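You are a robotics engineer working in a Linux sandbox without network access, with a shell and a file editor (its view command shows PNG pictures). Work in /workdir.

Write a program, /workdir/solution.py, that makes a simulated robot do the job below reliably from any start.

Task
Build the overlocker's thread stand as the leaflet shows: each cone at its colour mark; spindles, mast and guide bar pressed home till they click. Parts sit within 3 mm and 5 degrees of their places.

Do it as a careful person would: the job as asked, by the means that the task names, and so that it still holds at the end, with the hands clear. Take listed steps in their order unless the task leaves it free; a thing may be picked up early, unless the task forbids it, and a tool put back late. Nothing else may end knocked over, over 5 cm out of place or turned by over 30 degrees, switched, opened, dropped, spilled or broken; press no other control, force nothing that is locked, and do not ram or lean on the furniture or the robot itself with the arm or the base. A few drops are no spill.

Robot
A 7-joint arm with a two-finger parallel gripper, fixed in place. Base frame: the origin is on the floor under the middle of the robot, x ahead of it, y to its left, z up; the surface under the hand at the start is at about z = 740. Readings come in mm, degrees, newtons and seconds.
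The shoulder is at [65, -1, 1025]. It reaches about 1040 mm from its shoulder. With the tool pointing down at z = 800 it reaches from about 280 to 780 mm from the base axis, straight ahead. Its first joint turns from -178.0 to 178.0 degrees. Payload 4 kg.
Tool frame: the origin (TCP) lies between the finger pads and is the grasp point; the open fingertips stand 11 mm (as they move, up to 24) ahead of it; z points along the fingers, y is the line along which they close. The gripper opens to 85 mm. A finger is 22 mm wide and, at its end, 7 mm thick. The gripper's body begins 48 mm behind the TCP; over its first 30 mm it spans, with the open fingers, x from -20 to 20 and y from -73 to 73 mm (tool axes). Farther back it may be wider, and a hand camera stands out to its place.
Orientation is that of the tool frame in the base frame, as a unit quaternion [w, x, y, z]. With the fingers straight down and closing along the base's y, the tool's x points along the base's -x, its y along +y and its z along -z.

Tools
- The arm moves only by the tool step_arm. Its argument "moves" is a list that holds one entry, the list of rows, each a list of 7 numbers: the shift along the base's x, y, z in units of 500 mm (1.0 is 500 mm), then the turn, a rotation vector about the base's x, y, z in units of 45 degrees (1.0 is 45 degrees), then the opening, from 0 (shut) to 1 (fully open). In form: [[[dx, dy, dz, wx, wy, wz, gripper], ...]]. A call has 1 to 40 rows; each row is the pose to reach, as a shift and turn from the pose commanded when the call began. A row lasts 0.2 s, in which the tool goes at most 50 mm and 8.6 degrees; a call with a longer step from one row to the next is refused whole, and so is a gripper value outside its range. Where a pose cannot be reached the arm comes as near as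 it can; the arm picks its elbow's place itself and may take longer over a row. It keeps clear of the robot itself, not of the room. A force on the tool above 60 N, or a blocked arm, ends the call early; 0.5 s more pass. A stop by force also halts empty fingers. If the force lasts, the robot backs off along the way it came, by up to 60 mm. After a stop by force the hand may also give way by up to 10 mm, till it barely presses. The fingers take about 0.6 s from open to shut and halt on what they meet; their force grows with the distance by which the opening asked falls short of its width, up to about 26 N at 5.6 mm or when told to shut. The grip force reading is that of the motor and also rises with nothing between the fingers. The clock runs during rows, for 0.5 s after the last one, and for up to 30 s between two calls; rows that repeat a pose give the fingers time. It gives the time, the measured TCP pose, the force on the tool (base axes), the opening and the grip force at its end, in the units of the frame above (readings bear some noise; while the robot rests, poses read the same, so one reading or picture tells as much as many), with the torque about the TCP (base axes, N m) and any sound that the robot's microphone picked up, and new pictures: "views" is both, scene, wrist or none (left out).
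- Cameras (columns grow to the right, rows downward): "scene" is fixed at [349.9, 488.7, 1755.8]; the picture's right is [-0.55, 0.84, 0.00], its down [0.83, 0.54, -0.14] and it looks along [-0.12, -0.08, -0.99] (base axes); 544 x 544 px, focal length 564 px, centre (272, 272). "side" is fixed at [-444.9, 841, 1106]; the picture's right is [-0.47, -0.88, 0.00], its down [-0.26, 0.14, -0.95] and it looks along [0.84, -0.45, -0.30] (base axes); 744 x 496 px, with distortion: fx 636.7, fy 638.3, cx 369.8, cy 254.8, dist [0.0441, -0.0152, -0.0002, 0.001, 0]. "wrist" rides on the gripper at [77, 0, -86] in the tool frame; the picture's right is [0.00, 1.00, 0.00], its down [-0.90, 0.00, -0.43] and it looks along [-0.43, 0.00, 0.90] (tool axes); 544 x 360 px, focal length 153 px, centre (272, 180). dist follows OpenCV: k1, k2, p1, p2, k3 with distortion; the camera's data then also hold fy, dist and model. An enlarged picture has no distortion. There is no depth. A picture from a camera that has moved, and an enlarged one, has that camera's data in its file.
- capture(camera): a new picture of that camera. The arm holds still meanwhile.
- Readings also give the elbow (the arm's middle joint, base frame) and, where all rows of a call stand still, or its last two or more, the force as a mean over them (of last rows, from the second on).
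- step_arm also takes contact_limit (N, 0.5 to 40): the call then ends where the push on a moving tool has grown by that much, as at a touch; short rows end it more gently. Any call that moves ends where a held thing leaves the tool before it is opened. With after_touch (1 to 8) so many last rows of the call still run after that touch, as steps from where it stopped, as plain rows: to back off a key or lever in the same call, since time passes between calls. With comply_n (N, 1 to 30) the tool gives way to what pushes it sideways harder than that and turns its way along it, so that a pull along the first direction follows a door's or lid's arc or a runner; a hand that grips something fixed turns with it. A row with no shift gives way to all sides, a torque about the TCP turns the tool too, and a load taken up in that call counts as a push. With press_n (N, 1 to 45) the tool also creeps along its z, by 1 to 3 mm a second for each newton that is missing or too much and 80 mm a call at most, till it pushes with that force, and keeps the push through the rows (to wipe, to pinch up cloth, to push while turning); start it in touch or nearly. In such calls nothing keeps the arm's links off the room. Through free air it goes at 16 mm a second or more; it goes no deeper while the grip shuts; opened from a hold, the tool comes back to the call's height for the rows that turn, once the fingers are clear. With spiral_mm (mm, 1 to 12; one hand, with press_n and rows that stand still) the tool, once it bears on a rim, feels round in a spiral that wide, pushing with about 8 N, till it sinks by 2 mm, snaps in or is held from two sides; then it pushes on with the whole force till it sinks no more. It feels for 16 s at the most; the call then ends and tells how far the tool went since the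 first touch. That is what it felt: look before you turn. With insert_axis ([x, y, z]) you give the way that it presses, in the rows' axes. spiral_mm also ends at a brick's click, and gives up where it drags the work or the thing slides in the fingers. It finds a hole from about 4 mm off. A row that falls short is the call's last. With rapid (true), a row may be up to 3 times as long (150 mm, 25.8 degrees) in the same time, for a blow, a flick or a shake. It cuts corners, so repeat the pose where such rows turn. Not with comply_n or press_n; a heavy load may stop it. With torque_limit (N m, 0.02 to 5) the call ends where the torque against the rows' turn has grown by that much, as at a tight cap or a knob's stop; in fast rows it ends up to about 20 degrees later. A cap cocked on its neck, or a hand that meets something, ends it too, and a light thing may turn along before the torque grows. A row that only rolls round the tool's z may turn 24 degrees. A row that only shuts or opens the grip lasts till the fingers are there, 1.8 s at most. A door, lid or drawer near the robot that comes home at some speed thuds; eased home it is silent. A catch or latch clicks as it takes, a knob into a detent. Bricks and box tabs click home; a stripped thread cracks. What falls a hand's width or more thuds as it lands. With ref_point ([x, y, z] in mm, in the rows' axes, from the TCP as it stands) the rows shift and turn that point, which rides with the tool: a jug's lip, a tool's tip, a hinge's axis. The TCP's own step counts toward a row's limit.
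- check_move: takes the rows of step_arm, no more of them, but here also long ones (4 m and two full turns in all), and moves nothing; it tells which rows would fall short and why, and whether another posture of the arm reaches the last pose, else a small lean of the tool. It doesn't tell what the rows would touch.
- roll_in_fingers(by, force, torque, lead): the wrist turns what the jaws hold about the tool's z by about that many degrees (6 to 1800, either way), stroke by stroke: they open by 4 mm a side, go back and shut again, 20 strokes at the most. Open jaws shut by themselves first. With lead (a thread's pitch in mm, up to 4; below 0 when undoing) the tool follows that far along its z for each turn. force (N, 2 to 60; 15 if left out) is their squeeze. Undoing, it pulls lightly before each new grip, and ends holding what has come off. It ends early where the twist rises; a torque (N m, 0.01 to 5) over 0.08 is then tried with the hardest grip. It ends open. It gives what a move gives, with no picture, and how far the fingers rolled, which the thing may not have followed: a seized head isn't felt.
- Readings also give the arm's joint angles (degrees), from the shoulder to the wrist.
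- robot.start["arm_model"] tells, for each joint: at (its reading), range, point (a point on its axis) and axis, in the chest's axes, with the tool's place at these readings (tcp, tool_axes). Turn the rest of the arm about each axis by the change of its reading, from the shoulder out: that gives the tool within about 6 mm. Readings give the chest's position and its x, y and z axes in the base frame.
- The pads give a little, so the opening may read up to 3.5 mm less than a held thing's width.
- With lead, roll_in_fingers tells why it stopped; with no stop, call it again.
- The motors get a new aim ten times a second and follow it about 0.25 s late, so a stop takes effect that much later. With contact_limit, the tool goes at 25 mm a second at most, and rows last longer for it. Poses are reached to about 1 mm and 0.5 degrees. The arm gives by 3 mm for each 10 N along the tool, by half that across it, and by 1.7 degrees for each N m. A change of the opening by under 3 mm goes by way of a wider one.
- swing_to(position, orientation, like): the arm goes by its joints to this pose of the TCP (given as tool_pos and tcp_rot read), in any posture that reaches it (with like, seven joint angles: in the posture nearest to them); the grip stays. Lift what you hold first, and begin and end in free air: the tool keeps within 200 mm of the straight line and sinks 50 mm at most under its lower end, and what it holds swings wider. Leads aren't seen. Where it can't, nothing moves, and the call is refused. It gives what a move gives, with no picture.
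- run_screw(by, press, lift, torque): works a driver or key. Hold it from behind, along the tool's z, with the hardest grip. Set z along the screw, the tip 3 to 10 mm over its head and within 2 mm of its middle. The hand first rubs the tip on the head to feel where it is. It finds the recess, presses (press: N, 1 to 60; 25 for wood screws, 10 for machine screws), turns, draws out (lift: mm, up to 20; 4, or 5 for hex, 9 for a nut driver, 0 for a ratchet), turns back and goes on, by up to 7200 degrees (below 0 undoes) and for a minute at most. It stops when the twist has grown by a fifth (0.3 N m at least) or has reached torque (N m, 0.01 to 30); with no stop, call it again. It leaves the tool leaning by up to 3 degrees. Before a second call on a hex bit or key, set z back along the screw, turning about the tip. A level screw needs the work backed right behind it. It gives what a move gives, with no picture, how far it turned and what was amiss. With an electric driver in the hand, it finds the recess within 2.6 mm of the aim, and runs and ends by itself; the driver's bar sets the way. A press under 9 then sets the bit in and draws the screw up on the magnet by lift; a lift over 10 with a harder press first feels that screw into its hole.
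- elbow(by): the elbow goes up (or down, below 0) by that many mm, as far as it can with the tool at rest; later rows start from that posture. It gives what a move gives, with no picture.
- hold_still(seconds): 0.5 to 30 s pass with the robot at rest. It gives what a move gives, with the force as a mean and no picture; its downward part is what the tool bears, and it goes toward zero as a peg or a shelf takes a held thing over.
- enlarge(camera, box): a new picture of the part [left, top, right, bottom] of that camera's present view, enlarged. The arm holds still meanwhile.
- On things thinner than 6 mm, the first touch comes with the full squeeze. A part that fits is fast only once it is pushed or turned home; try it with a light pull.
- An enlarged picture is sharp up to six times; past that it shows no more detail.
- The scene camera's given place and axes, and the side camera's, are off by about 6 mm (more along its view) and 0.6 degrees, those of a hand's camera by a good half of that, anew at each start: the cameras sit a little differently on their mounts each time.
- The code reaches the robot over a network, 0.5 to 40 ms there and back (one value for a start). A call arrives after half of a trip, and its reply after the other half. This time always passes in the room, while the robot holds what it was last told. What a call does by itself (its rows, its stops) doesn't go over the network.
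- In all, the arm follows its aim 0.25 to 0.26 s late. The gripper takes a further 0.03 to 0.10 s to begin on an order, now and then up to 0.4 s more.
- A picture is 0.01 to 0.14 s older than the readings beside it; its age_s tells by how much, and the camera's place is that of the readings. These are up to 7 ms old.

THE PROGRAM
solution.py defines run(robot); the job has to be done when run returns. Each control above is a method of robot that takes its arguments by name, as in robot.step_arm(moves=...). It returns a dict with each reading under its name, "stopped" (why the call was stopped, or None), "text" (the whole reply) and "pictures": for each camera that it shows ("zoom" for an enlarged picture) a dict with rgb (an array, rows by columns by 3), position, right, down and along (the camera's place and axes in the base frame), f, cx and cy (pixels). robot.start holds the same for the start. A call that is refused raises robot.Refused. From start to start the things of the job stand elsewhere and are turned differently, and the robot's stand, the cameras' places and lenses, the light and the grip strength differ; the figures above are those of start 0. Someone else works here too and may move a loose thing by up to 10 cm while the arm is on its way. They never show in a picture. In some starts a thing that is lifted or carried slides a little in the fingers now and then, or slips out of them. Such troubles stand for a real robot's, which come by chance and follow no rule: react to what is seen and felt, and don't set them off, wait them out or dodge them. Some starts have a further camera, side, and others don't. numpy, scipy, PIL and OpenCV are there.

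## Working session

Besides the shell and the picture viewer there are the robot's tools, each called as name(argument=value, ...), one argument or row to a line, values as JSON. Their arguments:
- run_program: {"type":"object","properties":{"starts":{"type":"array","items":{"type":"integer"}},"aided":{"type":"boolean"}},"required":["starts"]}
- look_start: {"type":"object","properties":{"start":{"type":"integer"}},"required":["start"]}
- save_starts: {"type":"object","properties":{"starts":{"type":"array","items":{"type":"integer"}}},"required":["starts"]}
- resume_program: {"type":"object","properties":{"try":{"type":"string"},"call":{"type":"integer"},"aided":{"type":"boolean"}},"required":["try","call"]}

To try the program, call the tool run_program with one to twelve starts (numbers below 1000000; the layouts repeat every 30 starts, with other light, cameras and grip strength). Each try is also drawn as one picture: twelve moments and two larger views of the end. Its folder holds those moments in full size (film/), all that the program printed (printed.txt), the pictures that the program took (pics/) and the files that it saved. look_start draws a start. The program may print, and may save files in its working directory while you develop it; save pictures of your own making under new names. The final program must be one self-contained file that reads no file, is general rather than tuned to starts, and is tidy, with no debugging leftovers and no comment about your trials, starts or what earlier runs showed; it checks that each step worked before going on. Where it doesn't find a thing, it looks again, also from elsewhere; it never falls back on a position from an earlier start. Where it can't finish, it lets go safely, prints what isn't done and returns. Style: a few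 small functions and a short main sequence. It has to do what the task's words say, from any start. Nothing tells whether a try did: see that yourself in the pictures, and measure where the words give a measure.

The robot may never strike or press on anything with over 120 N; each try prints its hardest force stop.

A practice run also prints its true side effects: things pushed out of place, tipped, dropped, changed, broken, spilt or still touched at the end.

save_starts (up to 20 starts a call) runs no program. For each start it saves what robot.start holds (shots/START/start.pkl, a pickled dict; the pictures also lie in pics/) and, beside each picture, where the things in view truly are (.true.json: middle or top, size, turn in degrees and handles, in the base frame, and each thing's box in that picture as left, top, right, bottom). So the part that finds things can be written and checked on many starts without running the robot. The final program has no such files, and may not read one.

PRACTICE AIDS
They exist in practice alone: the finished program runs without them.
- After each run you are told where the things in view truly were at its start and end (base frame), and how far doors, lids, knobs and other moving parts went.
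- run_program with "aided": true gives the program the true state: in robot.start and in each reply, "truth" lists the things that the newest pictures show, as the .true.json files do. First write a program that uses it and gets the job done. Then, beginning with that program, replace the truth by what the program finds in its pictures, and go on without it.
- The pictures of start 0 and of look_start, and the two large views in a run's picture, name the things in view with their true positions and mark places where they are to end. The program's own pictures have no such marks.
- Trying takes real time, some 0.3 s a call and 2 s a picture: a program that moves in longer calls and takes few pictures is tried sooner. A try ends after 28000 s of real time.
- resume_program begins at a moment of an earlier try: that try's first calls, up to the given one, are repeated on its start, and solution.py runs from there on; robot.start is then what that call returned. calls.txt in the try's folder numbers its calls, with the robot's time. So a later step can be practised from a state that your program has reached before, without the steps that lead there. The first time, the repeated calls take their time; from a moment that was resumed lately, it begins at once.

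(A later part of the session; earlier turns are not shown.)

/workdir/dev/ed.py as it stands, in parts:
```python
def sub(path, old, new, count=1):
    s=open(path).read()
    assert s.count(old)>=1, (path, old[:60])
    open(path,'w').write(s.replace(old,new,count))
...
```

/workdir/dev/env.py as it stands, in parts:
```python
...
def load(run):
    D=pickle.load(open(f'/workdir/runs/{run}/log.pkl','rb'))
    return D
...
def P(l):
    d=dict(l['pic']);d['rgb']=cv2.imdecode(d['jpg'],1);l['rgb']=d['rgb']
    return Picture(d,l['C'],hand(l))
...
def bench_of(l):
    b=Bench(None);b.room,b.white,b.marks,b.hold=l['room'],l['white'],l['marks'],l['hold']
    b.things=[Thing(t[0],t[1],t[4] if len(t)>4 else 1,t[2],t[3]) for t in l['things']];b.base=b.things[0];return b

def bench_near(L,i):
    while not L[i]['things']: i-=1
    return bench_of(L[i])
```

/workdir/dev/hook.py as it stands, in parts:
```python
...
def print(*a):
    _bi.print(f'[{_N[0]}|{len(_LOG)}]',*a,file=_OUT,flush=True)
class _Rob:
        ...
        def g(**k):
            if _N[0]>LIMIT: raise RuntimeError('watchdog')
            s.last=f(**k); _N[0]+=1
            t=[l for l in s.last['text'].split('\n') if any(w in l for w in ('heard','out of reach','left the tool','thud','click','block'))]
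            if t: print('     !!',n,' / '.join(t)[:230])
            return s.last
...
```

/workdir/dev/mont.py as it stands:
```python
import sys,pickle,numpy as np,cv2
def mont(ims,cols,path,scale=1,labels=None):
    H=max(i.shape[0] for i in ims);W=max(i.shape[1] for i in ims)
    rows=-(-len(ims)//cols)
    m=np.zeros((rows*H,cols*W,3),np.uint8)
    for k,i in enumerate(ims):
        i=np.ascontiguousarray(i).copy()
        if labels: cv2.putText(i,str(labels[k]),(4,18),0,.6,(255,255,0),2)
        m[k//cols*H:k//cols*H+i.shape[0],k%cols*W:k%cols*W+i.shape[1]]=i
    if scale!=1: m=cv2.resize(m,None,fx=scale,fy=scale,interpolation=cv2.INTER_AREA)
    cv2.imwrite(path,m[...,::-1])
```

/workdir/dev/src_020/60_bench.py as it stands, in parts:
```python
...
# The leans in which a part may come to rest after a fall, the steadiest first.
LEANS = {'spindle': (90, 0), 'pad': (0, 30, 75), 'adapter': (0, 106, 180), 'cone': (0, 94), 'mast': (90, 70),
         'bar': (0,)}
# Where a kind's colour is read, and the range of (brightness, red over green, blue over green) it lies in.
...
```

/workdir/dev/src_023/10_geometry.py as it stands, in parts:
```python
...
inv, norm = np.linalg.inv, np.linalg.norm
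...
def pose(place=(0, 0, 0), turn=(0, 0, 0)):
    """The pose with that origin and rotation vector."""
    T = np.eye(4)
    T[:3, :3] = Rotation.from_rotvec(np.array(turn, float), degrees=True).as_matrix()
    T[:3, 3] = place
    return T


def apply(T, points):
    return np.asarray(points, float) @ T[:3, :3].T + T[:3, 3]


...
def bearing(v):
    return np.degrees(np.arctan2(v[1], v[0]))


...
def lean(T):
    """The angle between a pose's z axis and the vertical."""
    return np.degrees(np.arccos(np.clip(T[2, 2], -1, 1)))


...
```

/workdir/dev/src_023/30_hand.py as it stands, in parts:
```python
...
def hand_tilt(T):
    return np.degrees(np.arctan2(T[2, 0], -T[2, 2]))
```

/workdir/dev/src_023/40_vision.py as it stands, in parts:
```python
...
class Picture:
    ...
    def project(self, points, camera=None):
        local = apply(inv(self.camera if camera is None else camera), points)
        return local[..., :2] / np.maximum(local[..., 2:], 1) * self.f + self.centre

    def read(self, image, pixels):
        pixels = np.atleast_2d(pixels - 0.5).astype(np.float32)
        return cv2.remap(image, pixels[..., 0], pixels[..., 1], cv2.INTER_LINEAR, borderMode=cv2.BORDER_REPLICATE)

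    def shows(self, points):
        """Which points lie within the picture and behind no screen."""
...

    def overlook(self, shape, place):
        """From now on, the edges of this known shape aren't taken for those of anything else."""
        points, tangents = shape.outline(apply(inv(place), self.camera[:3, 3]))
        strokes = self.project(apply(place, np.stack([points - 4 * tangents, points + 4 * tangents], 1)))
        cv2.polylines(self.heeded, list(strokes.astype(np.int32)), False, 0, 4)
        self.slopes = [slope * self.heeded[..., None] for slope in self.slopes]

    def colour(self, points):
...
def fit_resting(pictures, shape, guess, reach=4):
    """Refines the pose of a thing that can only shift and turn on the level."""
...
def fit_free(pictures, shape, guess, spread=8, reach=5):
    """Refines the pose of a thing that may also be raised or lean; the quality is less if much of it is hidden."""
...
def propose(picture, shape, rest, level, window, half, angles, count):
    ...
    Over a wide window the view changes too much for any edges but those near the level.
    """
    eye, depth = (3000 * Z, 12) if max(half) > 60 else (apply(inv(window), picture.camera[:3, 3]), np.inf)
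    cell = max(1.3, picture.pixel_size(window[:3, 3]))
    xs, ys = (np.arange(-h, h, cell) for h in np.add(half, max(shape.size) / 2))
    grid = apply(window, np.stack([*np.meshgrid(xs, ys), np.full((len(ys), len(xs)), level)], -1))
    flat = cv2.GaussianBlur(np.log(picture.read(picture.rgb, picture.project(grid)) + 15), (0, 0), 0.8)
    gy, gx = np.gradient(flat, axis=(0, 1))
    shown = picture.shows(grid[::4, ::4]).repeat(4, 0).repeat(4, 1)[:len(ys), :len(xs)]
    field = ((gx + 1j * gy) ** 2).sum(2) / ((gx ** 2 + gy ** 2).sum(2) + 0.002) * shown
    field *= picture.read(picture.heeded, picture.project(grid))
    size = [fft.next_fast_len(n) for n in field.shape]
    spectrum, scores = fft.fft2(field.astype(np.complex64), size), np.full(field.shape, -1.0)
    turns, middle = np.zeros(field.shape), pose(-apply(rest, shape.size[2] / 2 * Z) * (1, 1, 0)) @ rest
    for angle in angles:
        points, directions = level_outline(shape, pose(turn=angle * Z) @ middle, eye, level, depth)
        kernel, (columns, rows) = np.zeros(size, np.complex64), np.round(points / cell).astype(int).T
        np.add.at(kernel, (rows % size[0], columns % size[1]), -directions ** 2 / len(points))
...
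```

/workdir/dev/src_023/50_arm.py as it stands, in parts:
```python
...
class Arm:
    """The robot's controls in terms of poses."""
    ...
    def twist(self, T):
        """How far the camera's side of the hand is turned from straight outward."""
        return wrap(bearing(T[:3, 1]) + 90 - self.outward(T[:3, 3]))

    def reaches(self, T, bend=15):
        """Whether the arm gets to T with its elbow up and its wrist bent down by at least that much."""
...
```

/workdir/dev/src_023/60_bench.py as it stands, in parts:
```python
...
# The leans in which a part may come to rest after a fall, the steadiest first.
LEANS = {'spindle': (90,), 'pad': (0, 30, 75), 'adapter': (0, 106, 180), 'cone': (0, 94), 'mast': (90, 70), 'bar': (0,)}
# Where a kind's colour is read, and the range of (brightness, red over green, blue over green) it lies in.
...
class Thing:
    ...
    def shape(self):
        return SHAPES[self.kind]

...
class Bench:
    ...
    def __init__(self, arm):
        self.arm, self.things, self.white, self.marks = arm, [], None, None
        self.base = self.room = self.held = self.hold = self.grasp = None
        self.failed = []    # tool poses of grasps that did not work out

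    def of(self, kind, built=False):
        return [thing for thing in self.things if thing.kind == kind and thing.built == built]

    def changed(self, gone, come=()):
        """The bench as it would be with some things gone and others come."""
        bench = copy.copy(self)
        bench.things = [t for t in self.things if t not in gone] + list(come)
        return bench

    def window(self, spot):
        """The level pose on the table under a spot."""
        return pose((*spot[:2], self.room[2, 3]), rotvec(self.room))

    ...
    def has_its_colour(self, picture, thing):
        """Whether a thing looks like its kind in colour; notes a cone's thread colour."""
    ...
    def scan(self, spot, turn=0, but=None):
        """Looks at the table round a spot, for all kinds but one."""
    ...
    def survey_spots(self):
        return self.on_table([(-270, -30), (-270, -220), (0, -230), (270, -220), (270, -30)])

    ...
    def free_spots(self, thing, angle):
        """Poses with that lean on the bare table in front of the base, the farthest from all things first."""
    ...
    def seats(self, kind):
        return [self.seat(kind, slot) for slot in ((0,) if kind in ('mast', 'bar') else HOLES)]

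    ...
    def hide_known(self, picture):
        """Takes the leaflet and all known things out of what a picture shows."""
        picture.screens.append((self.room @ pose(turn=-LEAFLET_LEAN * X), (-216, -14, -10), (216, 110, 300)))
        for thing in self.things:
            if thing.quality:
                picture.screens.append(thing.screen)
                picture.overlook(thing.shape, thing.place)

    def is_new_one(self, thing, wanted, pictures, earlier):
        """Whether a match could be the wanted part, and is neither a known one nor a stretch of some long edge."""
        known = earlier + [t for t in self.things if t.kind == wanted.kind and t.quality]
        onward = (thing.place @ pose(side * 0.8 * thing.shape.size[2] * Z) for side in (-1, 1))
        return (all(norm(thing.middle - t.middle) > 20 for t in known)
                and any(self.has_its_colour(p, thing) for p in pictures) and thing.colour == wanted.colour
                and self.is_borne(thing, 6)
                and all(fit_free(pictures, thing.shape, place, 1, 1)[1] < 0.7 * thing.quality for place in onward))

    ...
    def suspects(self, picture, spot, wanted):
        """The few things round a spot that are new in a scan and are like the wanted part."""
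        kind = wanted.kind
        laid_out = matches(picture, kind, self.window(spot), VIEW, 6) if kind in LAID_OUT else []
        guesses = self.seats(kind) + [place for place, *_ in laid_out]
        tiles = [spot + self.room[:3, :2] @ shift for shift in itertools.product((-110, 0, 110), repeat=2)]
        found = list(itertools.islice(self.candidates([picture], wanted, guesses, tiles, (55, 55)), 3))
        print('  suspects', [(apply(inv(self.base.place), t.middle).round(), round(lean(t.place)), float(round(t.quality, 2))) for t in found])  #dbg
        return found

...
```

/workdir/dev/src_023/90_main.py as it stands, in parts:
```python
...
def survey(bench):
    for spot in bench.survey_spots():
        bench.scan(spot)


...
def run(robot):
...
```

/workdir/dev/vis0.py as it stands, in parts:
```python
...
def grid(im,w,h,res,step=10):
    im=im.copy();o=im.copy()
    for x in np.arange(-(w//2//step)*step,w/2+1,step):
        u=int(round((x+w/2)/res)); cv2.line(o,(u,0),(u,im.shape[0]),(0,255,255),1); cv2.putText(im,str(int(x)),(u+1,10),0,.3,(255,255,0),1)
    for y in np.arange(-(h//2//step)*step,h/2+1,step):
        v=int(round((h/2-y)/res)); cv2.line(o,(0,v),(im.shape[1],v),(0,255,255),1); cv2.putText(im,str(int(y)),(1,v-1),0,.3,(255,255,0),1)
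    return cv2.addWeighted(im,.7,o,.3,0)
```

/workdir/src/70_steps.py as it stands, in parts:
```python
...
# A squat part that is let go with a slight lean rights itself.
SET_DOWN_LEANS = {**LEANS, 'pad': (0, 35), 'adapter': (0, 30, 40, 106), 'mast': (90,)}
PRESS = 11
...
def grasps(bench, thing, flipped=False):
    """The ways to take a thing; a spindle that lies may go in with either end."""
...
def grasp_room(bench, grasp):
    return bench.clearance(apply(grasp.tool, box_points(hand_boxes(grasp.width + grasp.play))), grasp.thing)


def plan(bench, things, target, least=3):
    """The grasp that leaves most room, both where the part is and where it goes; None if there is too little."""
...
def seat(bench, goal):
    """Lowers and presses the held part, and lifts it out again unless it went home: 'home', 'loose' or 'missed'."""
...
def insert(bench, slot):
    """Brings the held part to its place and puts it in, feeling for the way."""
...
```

```bash
cd /workdir; cat dev/env.py dev/show.py; cat dev/t14.py; cat dev/two.sh; grep -E 'seat' runs/024_start12/out.txt | tail -18; nproc
```

```text
import sys,glob,time,json;sys.path.insert(0,'/workdir/dev')
from mont import *
for f in sorted(glob.glob('/workdir/src/[1-8]*.py')): exec(compile(open(f).read(),f,'exec'))
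np.set_printoptions(precision=2,suppress=True,linewidth=160)
def draw(im,pic,shape,T,col=(0,255,255),s=1):
    p,t=shape.outline(apply(inv(T),pic.camera[:3,3]));p=apply(T,p);p=p[pic.shows(p)]
    for u,v in pic.project(p)*s: cv2.circle(im,(int((u-.5)*16),int((v-.5)*16)),12,col,-1,cv2.LINE_AA,4)
def hand(l): return [(l['tool'],*b) for b in hand_boxes(l['width']-2.5)[:-3]]
def load(run):
    D=pickle.load(open(f'/workdir/runs/{run}/log.pkl','rb'))
    return D
def mount_of(D):
    s=D['start'];T=pose(s['tool_pos']);T[:3,:3]=Rotation.from_quat(np.roll(s['tcp_rot'],-1)).as_matrix()
    return inv(T)@camera_pose(s['pictures']['wrist'])
def calib(D):
    b=[t for t in D['start']['truth'] if 'base' in t['name']][0]
    B=pose([*b['centre'][:2],740],b['yaw']*Z)
    pics=[Picture(l['pic'],screens=hand(l)) for l in D['log'] if l['tag']=='cal']
    model=lambda x,p:(p.given@pose(x[:3],x[3:6]),B@pose(x[6:9],x[9]*Z))
    x,q,s=fit(pics,SHAPES['base'],model,[4,4,8,.5,.5,.5,10,10,2,2],8)
    return pose(x[:3],x[3:6]),model(x,pics[0])[1],x,q,s
def P(l):
    d=dict(l['pic']);d['rgb']=cv2.imdecode(d['jpg'],1);l['rgb']=d['rgb']
    return Picture(d,l['C'],hand(l))
def overlay(l):
    p=P(l);im=l['rgb'].copy()
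    if l['held']: draw(im,p,SHAPES[l['held']],l['tool']@l['hold'],(255,0,255))
    return im

def bench_of(l):
    b=Bench(None);b.room,b.white,b.marks,b.hold=l['room'],l['white'],l['marks'],l['hold']
    b.things=[Thing(t[0],t[1],t[4] if len(t)>4 else 1,t[2],t[3]) for t in l['things']];b.base=b.things[0];return b

def bench_near(L,i):
    while not L[i]['things']: i-=1
    return bench_of(L[i])
from env import *
run=sys.argv[1];D=load(run);L=D['log'];idx=[int(a) for a in sys.argv[2:]]
mont([overlay(L[i]) for i in idx],3 if len(idx)>4 else 2,'/workdir/pics/show.png',labels=[f"{i} {L[i]['tag']}" for i in idx])
from env import *
import os
import env;part=int(sys.argv[1]);exec(sys.argv[2] if len(sys.argv)>2 else '',env.__dict__)
import builtins,env;say=builtins.print;env.print=lambda *a:None
n=0;ranks=[];nf=0;t0=time.time()
for run in ('018_start4','018_start7','019_start4','019_start7','020_start10','020_start11','021_start12','022_start14','022_start15'):
    L=load(run)['log'];seen={}
    for i,l in enumerate(L):
        if l['tag']!='scan' or not l['things'] or not l['truth']: continue
        tr=[np.array(t['centre'],float) for t in l['truth'] if t['name']=='spindle' and t['tilt']>45 and t['centre'][2]>735]
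        if not tr: continue
        p=P(l);b=bench_of(l);c=p.camera;B=b.base.place
        ray=c[:3,:3]@np.r_[((272,180)-p.centre)/p.f,1];spot=c[:3,3]+ray*(b.room[2,3]-c[2,3])/ray[2]
        b.things=[t for t in b.things if t.kind!='spindle' or t.built or lean(t.place)<10]
        tr=[t for t in tr if (abs(apply(inv(b.window(spot)),t)[:2])<150).all() and p.shows(t[None])[0]]
        if not tr: continue
        key=tuple((tr[0]/8).round());seen[key]=seen.get(key,0)+1
        if seen[key]>4: continue
        n+=1
        if n%2!=part: continue
        F=b.suspects(p,spot,Thing('spindle',b.seat('spindle',124)))
        for t in tr:
            r=[(k,round(f.quality,2)) for k,f in enumerate(F) if norm(f.middle-t)<22]
            ranks.append(r[0][0] if r else 9)
            if not r or r[0][0]: say(run[1:3]+run[9:],i,apply(inv(B),t).round(),r,[(apply(inv(B),f.middle).round(),round(f.quality,2)) for f in F])
        nf+=sum(all(norm(f.middle-t)>22 for t in tr) for f in F)
say('ranks',np.bincount(ranks,minlength=10),'false',nf,'t',round(time.time()-t0))
cd /workdir/dev; s=$1; shift
(OMP_NUM_THREADS=1 timeout 560 python3 $s 0 "$@" > /tmp/a0 2>&1 & OMP_NUM_THREADS=1 timeout 560 python3 $s 1 "$@" > /tmp/a1 2>&1; wait); cat /tmp/a0 /tmp/a1 | sed 's/np.float64//g; s/np.int64//g; s/array//g; s/  */ /g; s/[()]//g;s/\.,/,/g' | cut -c1-170
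[434|102]   seat [ 0.06 -0.55  1.81] 0.2 0.84
[461|108]   seat [0.17 0.73 1.18] 0.3 0.76
[518|119]   seat [ 0.68 -1.73 -0.39] 0.4 0.68
[519|120]   seat [ 0.07 -1.26  0.26] 0.4 0.83
[520|121]   seat [ 0.46 -1.67 -0.49] 0.4 0.8
[521|122]   seat [ 0.18 -0.6   0.36] 0.4 0.77
[522|123]   seat [-0.05  1.12 -0.29] 0.7 0.42
[523|124]   seat [0.18 0.16 0.06] 0.1 0.76
[525|125]   seat [-2.35  2.74  0.09] 1.5 0.61
[529|126]   seat [ 0.34  0.32 -0.18] 0.3 0.43
[533|127]   seat [ 0.47 -1.63 -0.41] 0.4 0.68
[534|128]   seat [ 0.04 -1.13  0.33] 0.3 0.86
[535|129]   seat [ 0.37 -1.52 -0.68] 0.4 0.82
[536|130]   seat [-0.26 -0.55  0.33] 0.3 0.79
[537|131]   seat [ 0.09  0.24 -0.05] 0.1 0.48
[538|132]   seat [0.02 0.24 0.09] 0.3 0.78
[540|133]   seat [-2.33  3.05  0.17] 1.5 0.6
[544|134]   seat [ 0.03  0.21 -0.08] 0.1 0.47
2
```

```bash
cd /workdir/dev; python3 show.py 024_start15 25 27 38 39; python3 - <<'E'
from env import *
D=load('024_start15');L=D['log'];b=bench_of(L[60])
for t in b.things: print(t.kind,t.colour,t.built,apply(inv(b.base.place),t.middle).round(),round(bearing((inv(b.base.place)@t.place)[:3,2 if lean(t.place)>45 else 0])))
print(apply(inv(b.base.place),b.room[:3,3]))
E
```

```text
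base None True [-0.  0. 12.] 0
spindle None True [-124.    0.   49.] 0
spindle None True [-50.   0.  49.] 0
spindle None True [50.  0. 49.] 0
spindle None False [ 129. -145.    5.] 172
adapter None False [ 191. -229.   17.] -1
adapter None False [ -28. -106.   17.] -1
adapter None False [ 41. -96.  17.] -1
cone 1 False [-282.  -26.   54.] -1
cone 0 False [ 170. -101.   54.] -1
adapter None False [-199. -107.   17.] -1
block None False [ 255. -162.   11.] 0
bar None False [  16. -162.   10.] 0
cone 2 False [-251.   98.   54.] -1
cone 3 False [313.  75.  54.] -1
mast None False [  10. -205.    5.] -175
pad None False [-124. -100.    4.] -1
pad None False [-283. -212.    4.] -1
pad None False [-174. -194.    4.] -1
pad None False [-280. -122.    4.] -1
[18.17 61.45  0.  ]
```

View /workdir/pics/show.png

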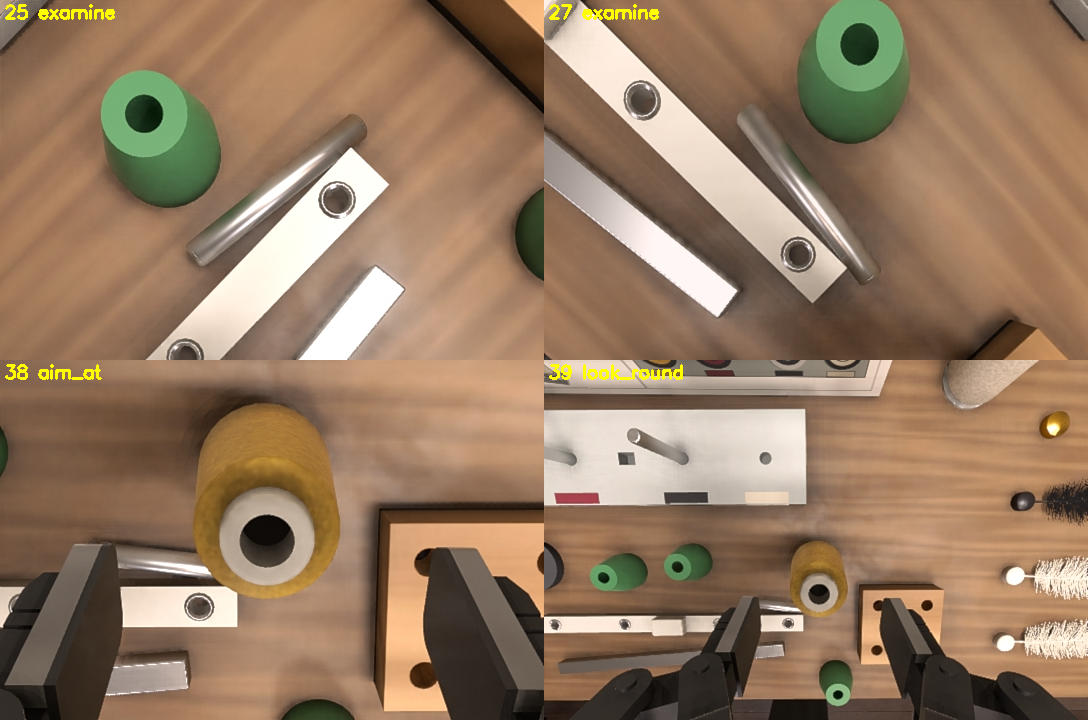

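```bash
cd /workdir/dev; cat > v11.py <<'E'
from env import *
D=load('024_start15');L=D['log']
class R: start=D['start']
b=bench_of(L[36]);b.arm=Arm(R);B=b.base.place
for t in b.things: print(t.kind,t.colour,t.built,apply(inv(B),t.middle).round(),end='; ')
t=[t for t in b.of('spindle')][0];t.astray=True;target=b.seat('spindle',124)
G=[(round(grasp_room(b,g),1),g.width,g.play,round(hand_tilt(g.tool)),round(b.arm.twist(g.tool)),b.arm.reaches(g.tool)) for g in grasps(b,t)]
print();print(sorted(G,reverse=True)[:12])
t0=time.time()
for s in b.free_spots(t,90):
    print(apply(inv(B),Thing('spindle',s).middle).round(),round(bearing((inv(B)@s)[:3,2])),bool(plan(b.changed([t]),[Thing('spindle',s)],target)),bool(plan(b,[t],s)),round(time.time()-t0,1))
import cProfile
cProfile.run("plan(b,[t],target);plan(b,b.of('pad'),b.seat('pad',124));plan(b.changed([t]),[Thing('spindle',s)],target)",'/tmp/prof')
import pstats;pstats.Stats('/tmp/prof').sort_stats('cumtime').print_stats(14)
E
python3 v11.py 2>&1 | sed 's/np.float64//g; s/np\.//g' | cut -c1-900
```

```text
base None True [-0.  0. 12.]; spindle None True [-124.    0.   49.]; spindle None True [-50.   0.  49.]; spindle None True [50.  0. 49.]; spindle None False [ 129. -145.    5.]; adapter None False [ 192. -229.   17.]; cone 0 False [302. -57.  54.]; adapter None False [ -28. -106.   17.]; adapter None False [ 42. -99.  17.]; cone 1 False [-282.  -26.   54.]; adapter None False [-199. -107.   17.]; block None False [ 255. -162.   11.]; bar None False [  16. -162.   10.]; cone 2 False [-251.   98.   54.]; cone 3 False [313.  75.  54.]; mast None False [  10. -205.    5.]; pad None False [-124. -100.    4.]; pad None False [-283. -212.    4.]; pad None False [-174. -194.    4.]; pad None False [-280. -122.    4.]; 
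[((10.0), (74.0), (11.0), 10, -12, False_), ((10.0), (74.0), (11.0), -10, 168, False_), ((10.0), (74.0), 7, 10, -12, False_), ((10.0), (74.0), 7, -10, 168, False_), ((7.6), (74.0), (11.0), 10, -12, False_), ((7.6), (74.0), (11.0), -10, 168, False_), ((7.5), (74.0), 7, 10, -12, False_), ((7.5), (74.0), 7, -10, 168, False_), ((5.7), (74.0), 7, 25, -12, False_), ((5.7), (74.0), 7, -25, 168, False_), ((5.4), (74.0), (11.0), 25, -12, False_), ((5.4), (74.0), (11.0), -25, 168, False_)]
[ 140. -100.    5.] -1 True False 1.9
[ 140. -100.    5.] 179 True False 3.9
[-225. -196.    5.] -91 True False 5.7
[-225. -196.    5.] 89 True False 7.4
[-285. -175.    5.] -1 False False 8.5
[-285. -175.    5.] 179 False False 9.6
[ 160. -160.    5.] -91 True False 10.6
[ 160. -160.    5.] 89 True False 11.6
[-82. -97.   5.] -91 True False 12.7
[-82. -97.   5.] 89 True False 13.9
[-184. -156.    5.] -1 True False 15.2
[-184. -156.    5.] 179 True False 16.6
[ 19. -99.   5.] -91 False False 18.0
[ 19. -99.   5.] 89 False False 19.4
[ 280. -222.    5.] 179 False False 20.7
[ 280. -222.    5.] -1 False False 22.0
Tue Dec 22 03:49:53 2026    /tmp/prof

         979022 function calls (973682 primitive calls) in 2.426 seconds

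   Ordered by: cumulative time
   List reduced from 147 to 14 due to restriction <14>

   ncalls  tottime  percall  cumtime  percall filename:lineno(function)
        1    0.000    0.000    2.426    2.426 {built-in method builtins.exec}
        1    0.000    0.000    2.426    2.426 <string>:1(<module>)
        3    0.006    0.002    2.426    0.809 /workdir/src/70_steps.py:120(plan)
       93    0.028    0.000    1.346    0.014 /workdir/src/70_steps.py:103(best_placing)
      259    0.023    0.000    0.780    0.003 /workdir/src/60_bench.py:108(clearance)
     2912    0.203    0.000    0.615    0.000 /workdir/src/60_bench.py:62(gap)
      144    0.130    0.001    0.576    0.004 /workdir/src/30_hand.py:22(box_points)
   5181/3    0.005    0.000    0.564    0.188 {built-in method builtins.sorted}
     3515    0.002    0.000    0.561    0.000 /workdir/src/70_steps.py:123(<genexpr>)
3680/3518    0.042    0.000    0.559    0.000 /workdir/src/70_steps.py:79(grasps)
    31671    0.360    0.000    0.360    0.000 {built-in method numpy.array}
       51    0.000    0.000    0.336    0.007 /workdir/src/70_steps.py:116(grasp_room)
     1724    0.035    0.000    0.298    0.000 /workdir/src/70_steps.py:41(grasp_pose)
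```

```bash
cd /workdir/dev; python3 show.py 024_start13 13 17 41 123 207 211
```

```text
(no output)
```

View /workdir/pics/show.png

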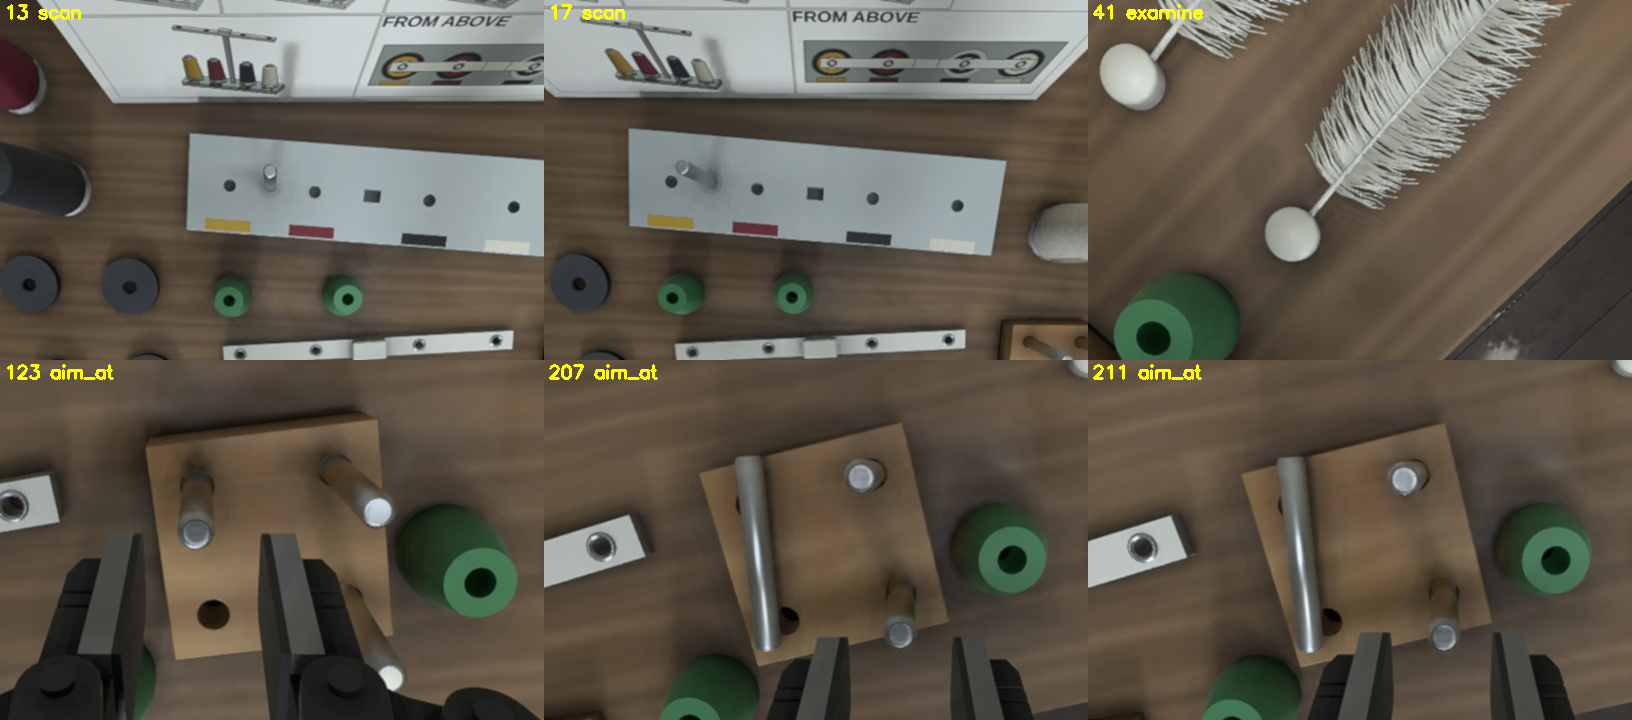

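```bash
cd /workdir/dev; python3 - <<'E'
from env import *
D=load('024_start13');L=D['log']
print(D['start']['arm_model']['range'])
for i in (11,123,207,211):
    b=bench_near(L,i);bl=b.of('block')[0];print(i,fit_resting([P(L[i])],bl.shape,bl.place)[1:])
# spindle evidence at the block's holes
import os
for run in ('024_start13','024_start15','024_start30','024_start12','024_start18','024_start49','022_start14','020_start10'):
    L=load(run)['log'];out=[];n=0
    for i,l in enumerate(L):
        if l['tag']!='scan' or not l['things'] or not l['truth']: continue
        b=bench_near(L,min(i+1,len(L)-1))
        if not b.of('block') or not b.of('block')[0].quality: continue
        p=P(l);bl=b.of('block')[0];holes=[Thing('spindle', bl.place @ pose((x, y, 4))) for x in (-24, 24) for y in (-24, 24)]
        if not p.shows(np.array([apply(t.place, 74 * Z) for t in holes])).all(): continue
        n+=1
        if n>3 and n%4: continue
        q=[(int(b.has_its_colour(p,t)),round(float(fit_free([p],t.shape,t.place,1,2)[1]),2)) for t in holes]
        out.append(f"{i}:"+' '.join(f"{'+' if c else '-'}{v}" for c,v in q))
    print(run,' | '.join(out))
E
```

```text
[[-175.0, 175.0], [-126.0, 126.0], [-175.0, 175.0], [2.0, 145.0], [-175.0, 175.0], [-117.0, 117.0], [-175.0, 175.0]]
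11 (np.float64(0.6722222222222223), np.float64(1.0))
123 (np.float64(0.7329192546583851), np.float64(0.8944444444444445))
207 (np.float64(0.44), np.float64(0.9722222222222222))
211 (np.float64(0.5229885057471264), np.float64(0.9666666666666667))
024_start13 8:+0.67 +0.6 +0.61 +0.7 | 40:-0.3 +0.67 +0.66 +0.68 | 53:-0.32 +0.62 +0.39 +0.59 | 104:-0.31 +0.63 +0.61 +0.68 | 212:+0.4 -0.12 +0.27 +0.54
024_start15 8:+0.83 +0.73 +0.63 +0.65 | 24:-0.15 -0.12 -0.3 +0.68
024_start30 8:+0.65 +0.68 +0.79 +0.77
024_start12 8:+0.73 +0.62 +0.7 +0.58 | 68:-0.18 -0.15 -0.13 -0.0
024_start18 8:+0.61 +0.65 +0.96 +0.73
024_start49 8:+0.73 +0.73 +1.0 +0.72 | 58:-0.42 -0.27 -0.69 -0.28 | 69:-0.4 -0.29 -0.65 -0.37
022_start14 8:+0.74 +0.74 +0.47 +0.71 | 45:+0.7 -0.26 +0.5 +0.66
020_start10 8:+0.65 +0.71 +0.62 +0.73
```

```bash
cd /workdir; python3 - <<'E'
import sys; sys.path.insert(0,'dev')
from ed import *
V='src/40_vision.py';B='src/60_bench.py';S='src/70_steps.py';M='src/90_main.py'
sub(V,'''        cv2.polylines(self.heeded, list(strokes.astype(np.int32)), False, 0, 4)
        self.slopes = [slope * self.heeded[..., None] for slope in self.slopes]
''','''        self.heed(cv2.polylines(np.ones_like(self.heeded), list(strokes.astype(np.int32)), False, 0, 4))

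    def overlook_unchanged(self, earlier, level):
        """Likewise the edges that an earlier picture has at the same place on a level."""
        def detail(image):
            fine, coarse = (cv2.GaussianBlur(image, (0, 0), blur) for blur in (1.5, 10))
            return cv2.GaussianBlur(norm(fine - coarse, axis=2), (0, 0), 4)

        pixels = np.dstack(np.indices(self.heeded.shape)[::-1]) + 0.5
        rays = np.dstack([(pixels - self.centre) / self.f, np.ones_like(self.heeded)]) @ self.camera[:3, :3].T
        points = self.camera[:3, 3] + rays * (level - self.camera[2, 3]) / rays[..., 2:]
        now, before = np.log(self.rgb + 15), np.log(earlier.read(earlier.rgb, earlier.project(points)) + 15)
        self.heed((detail(now - before) > 0.02 + 0.6 * detail(now)) | ~earlier.covers(points))

    def heed(self, mask):
        self.heeded *= mask
        self.slopes = [slope * self.heeded[..., None] for slope in self.slopes]
''')
sub(V,'''    def overlook(self''','''    def covers(self, grid):
        """The same, roughly, for a fine grid of points."""
        return self.shows(grid[::4, ::4]).repeat(4, 0).repeat(4, 1)[:grid.shape[0], :grid.shape[1]]

    def overlook(self''')
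sub(V,'''    shown = picture.shows(grid[::4, ::4]).repeat(4, 0).repeat(4, 1)[:len(ys), :len(xs)]
''','')
sub(V,'''+ 0.002) * shown''','''+ 0.002) * picture.covers(grid)''')
sub(B,'''LEANS = {'spindle': (90,), 'pad': (0, 30, 75), 'adapter': (0, 106, 180), 'cone': (0, 94), 'mast': (90, 70), 'bar': (0,)}''',
'''LEANS = {'spindle': (90, 0), 'pad': (0, 30, 75), 'adapter': (0, 106, 180), 'cone': (0, 94), 'mast': (90, 70),
         'bar': (0,)}''')
sub(S,"""SET_DOWN_LEANS = {**LEANS, 'pad': (0, 35), 'adapter': (0, 30, 40, 106), 'mast': (90,)}""","""SET_DOWN_LEANS = {**LEANS, 'spindle': (90,), 'pad': (0, 35), 'adapter': (0, 30, 40, 106), 'mast': (90,)}""")
sub(B,'''        self.failed = []    # tool poses of grasps that did not work out
''','''        self.failed = []        # tool poses of grasps that did not work out
        self.untouched = []     # pictures of the table from before the work began
''')
sub(B,'''        onward = (thing.place @ pose(side * 0.8 * thing.shape.size[2] * Z) for side in (-1, 1))
''','''        onward = [thing.place @ pose(side * 0.8 * thing.shape.size[2] * Z) for side in (-1, 1) if lean(thing.place) > 45]
''')
sub(B,'''        guesses = self.seats(kind) + [place for place, *_ in laid_out]
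''','''        guesses = self.seats(kind) + [place for place, *_ in laid_out]
        for earlier in self.untouched if kind == 'spindle' else []:
            picture.overlook_unchanged(earlier, self.room[2, 3])
''')
sub(M,'''    for spot in bench.survey_spots():
        bench.scan(spot)
''','''    bench.untouched = [bench.scan(spot) for spot in bench.survey_spots()]
    for picture in bench.untouched:
        bench.hide_known(picture)
''')
E
cat > dev/t14.py <<'E'
from env import *
import os
import env;part=int(sys.argv[1]);exec(sys.argv[2] if len(sys.argv)>2 else '',env.__dict__)
import builtins,env;say=builtins.print;env.print=lambda *a:None
n=0;ranks={0:[],1:[]};nf=0;t0=time.time()
for run in getattr(env,'RUNS',('018_start4','018_start7','019_start4','019_start7','020_start10','020_start11','021_start12','022_start14','022_start15','024_start13','024_start15','024_start30','023_start16')):
    L=load(run)['log'];seen={};sc=[i for i,l in enumerate(L) if l['tag']=='scan'][:5]
    old=[P(L[i]) for i in sc];b0=bench_near(L,sc[-1]+1)
    for p in old: b0.hide_known(p)
    for i,l in enumerate(L):
        if l['tag']!='scan' or not l['things'] or not l['truth'] or i<=sc[-1]: continue
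        tr=[(np.array(t['centre'],float),t['tilt']) for t in l['truth'] if t['name']=='spindle' and (t['tilt']>45 and t['centre'][2]>735 or t['centre'][2]>796)]
        if not tr: continue
        p=P(l);b=bench_of(l);c=p.camera;B=b.base.place;b.untouched=old if getattr(env,'MASK',1) else []
        ray=c[:3,:3]@np.r_[((272,180)-p.centre)/p.f,1];spot=c[:3,3]+ray*(b.room[2,3]-c[2,3])/ray[2]
        b.things=[t for t in b.things if t.kind!='spindle' or t.built or lean(t.place)<10]
        al=[t for t,_ in tr]
        tr=[(t,a) for t,a in tr if (abs(apply(inv(b.window(spot)),t)[:2])<150).all() and p.shows(t[None])[0]]
        if not tr: continue
        key=tuple((tr[0][0]/8).round());seen[key]=seen.get(key,0)+1
        if seen[key]>(4 if tr[0][1]>45 else 12): continue
        n+=1
        if n%2!=part: continue
        F=b.suspects(p,spot,Thing('spindle',b.seat('spindle',124)))
        for t,a in tr:
            r=[(k,round(f.quality,2)) for k,f in enumerate(F) if norm(f.middle-t)<25]
            ranks[a>45].append(r[0][0] if r else 4)
            if not r or r[0][0] or len(F)>len(al): say(run[1:3]+run[9:],i,apply(inv(B),t).round(),a,r,[(apply(inv(B),f.middle).round(),round(lean(f.place)),round(f.quality,2)) for f in F])
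        nf+=sum(all(norm(f.middle-t)>25 for t in al) for f in F)
say('ranks',[np.bincount(r,minlength=5) for r in ranks.values() if r],'false',nf,'t',round(time.time()-t0))
E
sh dev/two.sh t14.py
```

```text
Traceback most recent call last:
 File "/workdir/dev/t14.py", line 8, in <module>
 old=[PL[i] for i in sc];b0=bench_nearL,sc[-1]+1
 ~~^^^^
IndexError: list index out of range
Traceback most recent call last:
 File "/workdir/dev/t14.py", line 8, in <module>
 old=[PL[i] for i in sc];b0=bench_nearL,sc[-1]+1
 ~~^^^^
IndexError: list index out of range
```

```bash
cd /workdir; sed -i 's/^    old=\[P(L\[i\]) for i in sc\]/    if len(sc)<5: continue\n&/' dev/t14.py; sh dev/two.sh t14.py
```

```text
2010 49 [ 58. -117. 5.] 90 [] [[ 10, -101, 36.], 5, 0.69, [ 1, -78, 8.], 85, 0.52, [ -76, -179, 37.], 1, 0.5]
2011 12 [ 45. -108. 5.] 90 [0, 0.54] [[ 46, -107, 4.], 90, 0.54, [ 43, -278, 36.], 8, 0.45]
2011 111 [ 216. -233. 5.] 90 [2, 0.49] [[127, -38, 28.], 84, 0.57, [159, -12, 28.], 90, 0.56, [ 220, -233, 5.], 89, 0.49]
2011 118 [ 216. -233. 5.] 90 [0, 0.63] [[ 211, -244, 6.], 90, 0.63, [ 203, -273, 37.], 3, 0.52, [ 127, -379, 5.], 89, 0.45]
2112 15 [-17. -94. 5.] 90 [0, 0.52] [[-17, -93, 6.], 89, 0.52, [ -87, -178, 28.], 87, 0.43]
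2215 12 [-156. -48. 5.] 90 [1, 0.53] [[-152, -11, 36.], 76, 0.59, [-156, -50, 5.], 89, 0.53, [-32, -39, 28.], 91, 0.51]
2215 30 [-156. -48. 5.] 90 [1, 0.43] [[-384, 58, 4.], 92, 0.43, [-154, -49, 5.], 90, 0.43]
2215 79 [-223. -198. 5.] 90 [0, 0.69] [[-226, -198, 5.], 91, 0.69, [ -70, -276, 38.], 5, 0.53, [-206, -269, 5.], 90, 0.52]
2413 121 [-90. 2. 61.] 0 [0, 0.67] [[-90, 2, 60.], 0, 0.67, [ 46, -37, 29.], 90, 0.45]
ranks [[2, 0, 0, 0, 0], [12, 2, 1, 0, 1]] false 19 t 97
2010 12 [ 58. -115. 5.] 90 [0, 0.58] [[ 58, -115, 7.], 88, 0.58, [132, -17, 27.], 90, 0.51]
2010 58 [ 58. -117. 5.] 90 [] [[ 9, -102, 37.], 5, 0.77, [ -77, -178, 38.], 1, 0.51, [ 0, -77, 7.], 85, 0.51]
2011 19 [-275. -118. 5.] 90 [1, 0.58] [[-125, -40, 16.], 89, 0.64, [-275, -117, 5.], 93, 0.58]
2011 116 [ 216. -233. 5.] 90 [0, 0.63] [[ 211, -245, 6.], 90, 0.63, [ 249, -272, 5.], 90, 0.52, [ 369, -311, 6.], 90, 0.44]
2011 120 [ 216. -233. 5.] 90 [1, 0.6] [[ 256, -272, 37.], 0, 0.65, [ 211, -245, 6.], 90, 0.6, [ 368, -313, 4.], 95, 0.49]
2214 12 [-195. -114. 5.] 90 [1, 0.44] [[-104, -221, 16.], 91, 0.45, [-196, -113, 5.], 90, 0.44]
2215 41 [-156. -48. 5.] 90 [2, 0.41] [[-183, -37, 37.], 2, 0.46, [-130, -27, 28.], 86, 0.42, [-161, -45, 5.], 90, 0.41]
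2215 74 [-223. -198. 5.] 90 [0, 0.72] [[-226, -197, 6.], 90, 0.72, [-131, -284, 37.], 5, 0.55, [ -73, -274, 37.], 6, 0.54]
2215 84 [-241. -173. 5.] 90 [] [[ -73, -275, 38.], 5, 0.54, [-134, -285, 36.], 4, 0.54, [-352, -67, 4.], 89, 0.49]
2215 102 [-241. -173. 5.] 90 [] [[-134, -284, 36.], 3, 0.53, [-203, -271, 5.], 90, 0.48, [-382, -100, 4.], 91, 0.48]
2413 13 [-90. 2. 61.] 0 [0, 0.97] [[-88, 3, 58.], 3, 0.97, [ -90, -142, 16.], 90, 0.53, [-163, -6, 5.], 91, 0.5]
2413 71 [-90. 2. 61.] 0 [0, 0.67] [[-90, 2, 60.], 0, 0.67, [-152, -6, 27.], 92, 0.46, [ 35, -37, 29.], 90, 0.43]
2413 149 [ 208. -136. 29.] 90 [1, 0.47] [[126, -40, 15.], 89, 0.51, [ 211, -140, 29.], 90, 0.47]
2413 191 [ 208. -136. 29.] 90 [] [[131, -38, 28.], 89, 0.46]
2413 208 [ 208. -136. 29.] 90 [] [[ 255, -112, 36.], 2, 0.59, [124, -40, 16.], 89, 0.46, [160, -13, 27.], 88, 0.46]
2415 24 [ 128. -145. 4.] 90 [0, 0.49] [[ 129, -146, 3.], 90, 0.49, [ 75, -195, 48.], 4, 0.48, [ 36, -33, 27.], 90, 0.45]
2316 22 [-122. -138. 5.] 90 [0, 0.52] [[-121, -137, 5.], 89, 0.52, [ -59, -231, 16.], 88, 0.51, [ 40, -237, 16.], 90, 0.41]
ranks [[2, 0, 0, 0, 0], [7, 4, 1, 0, 5]] false 33 t 102
```

```bash
cd /workdir; cat > dev/t15.py <<'E'
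from env import *
ims=[];labs=[]
for a in sys.argv[1:]:
    run,i=a.split(':');i=int(i);L=load(run)['log'];sc=[k for k,l in enumerate(L) if l['tag']=='scan'][:5]
    p=P(L[i]);b=bench_of(L[i])
    for k in sc:
        for h in (0,24): p.overlook_unchanged(P(L[k]),b.room[2,3]+h)
    ims.append((L[i]['rgb']*(0.4+0.6*p.heeded[...,None])).astype(np.uint8));labs.append(a)
mont(ims,3,'/workdir/pics/show.png',labels=labs)
E
cd dev; python3 t15.py 020_start10:49 022_start15:84 024_start13:191 024_start13:13 024_start15:24 020_start11:111 022_start14:12 022_start15:12 024_start13:71
```

```text
(no output)
```

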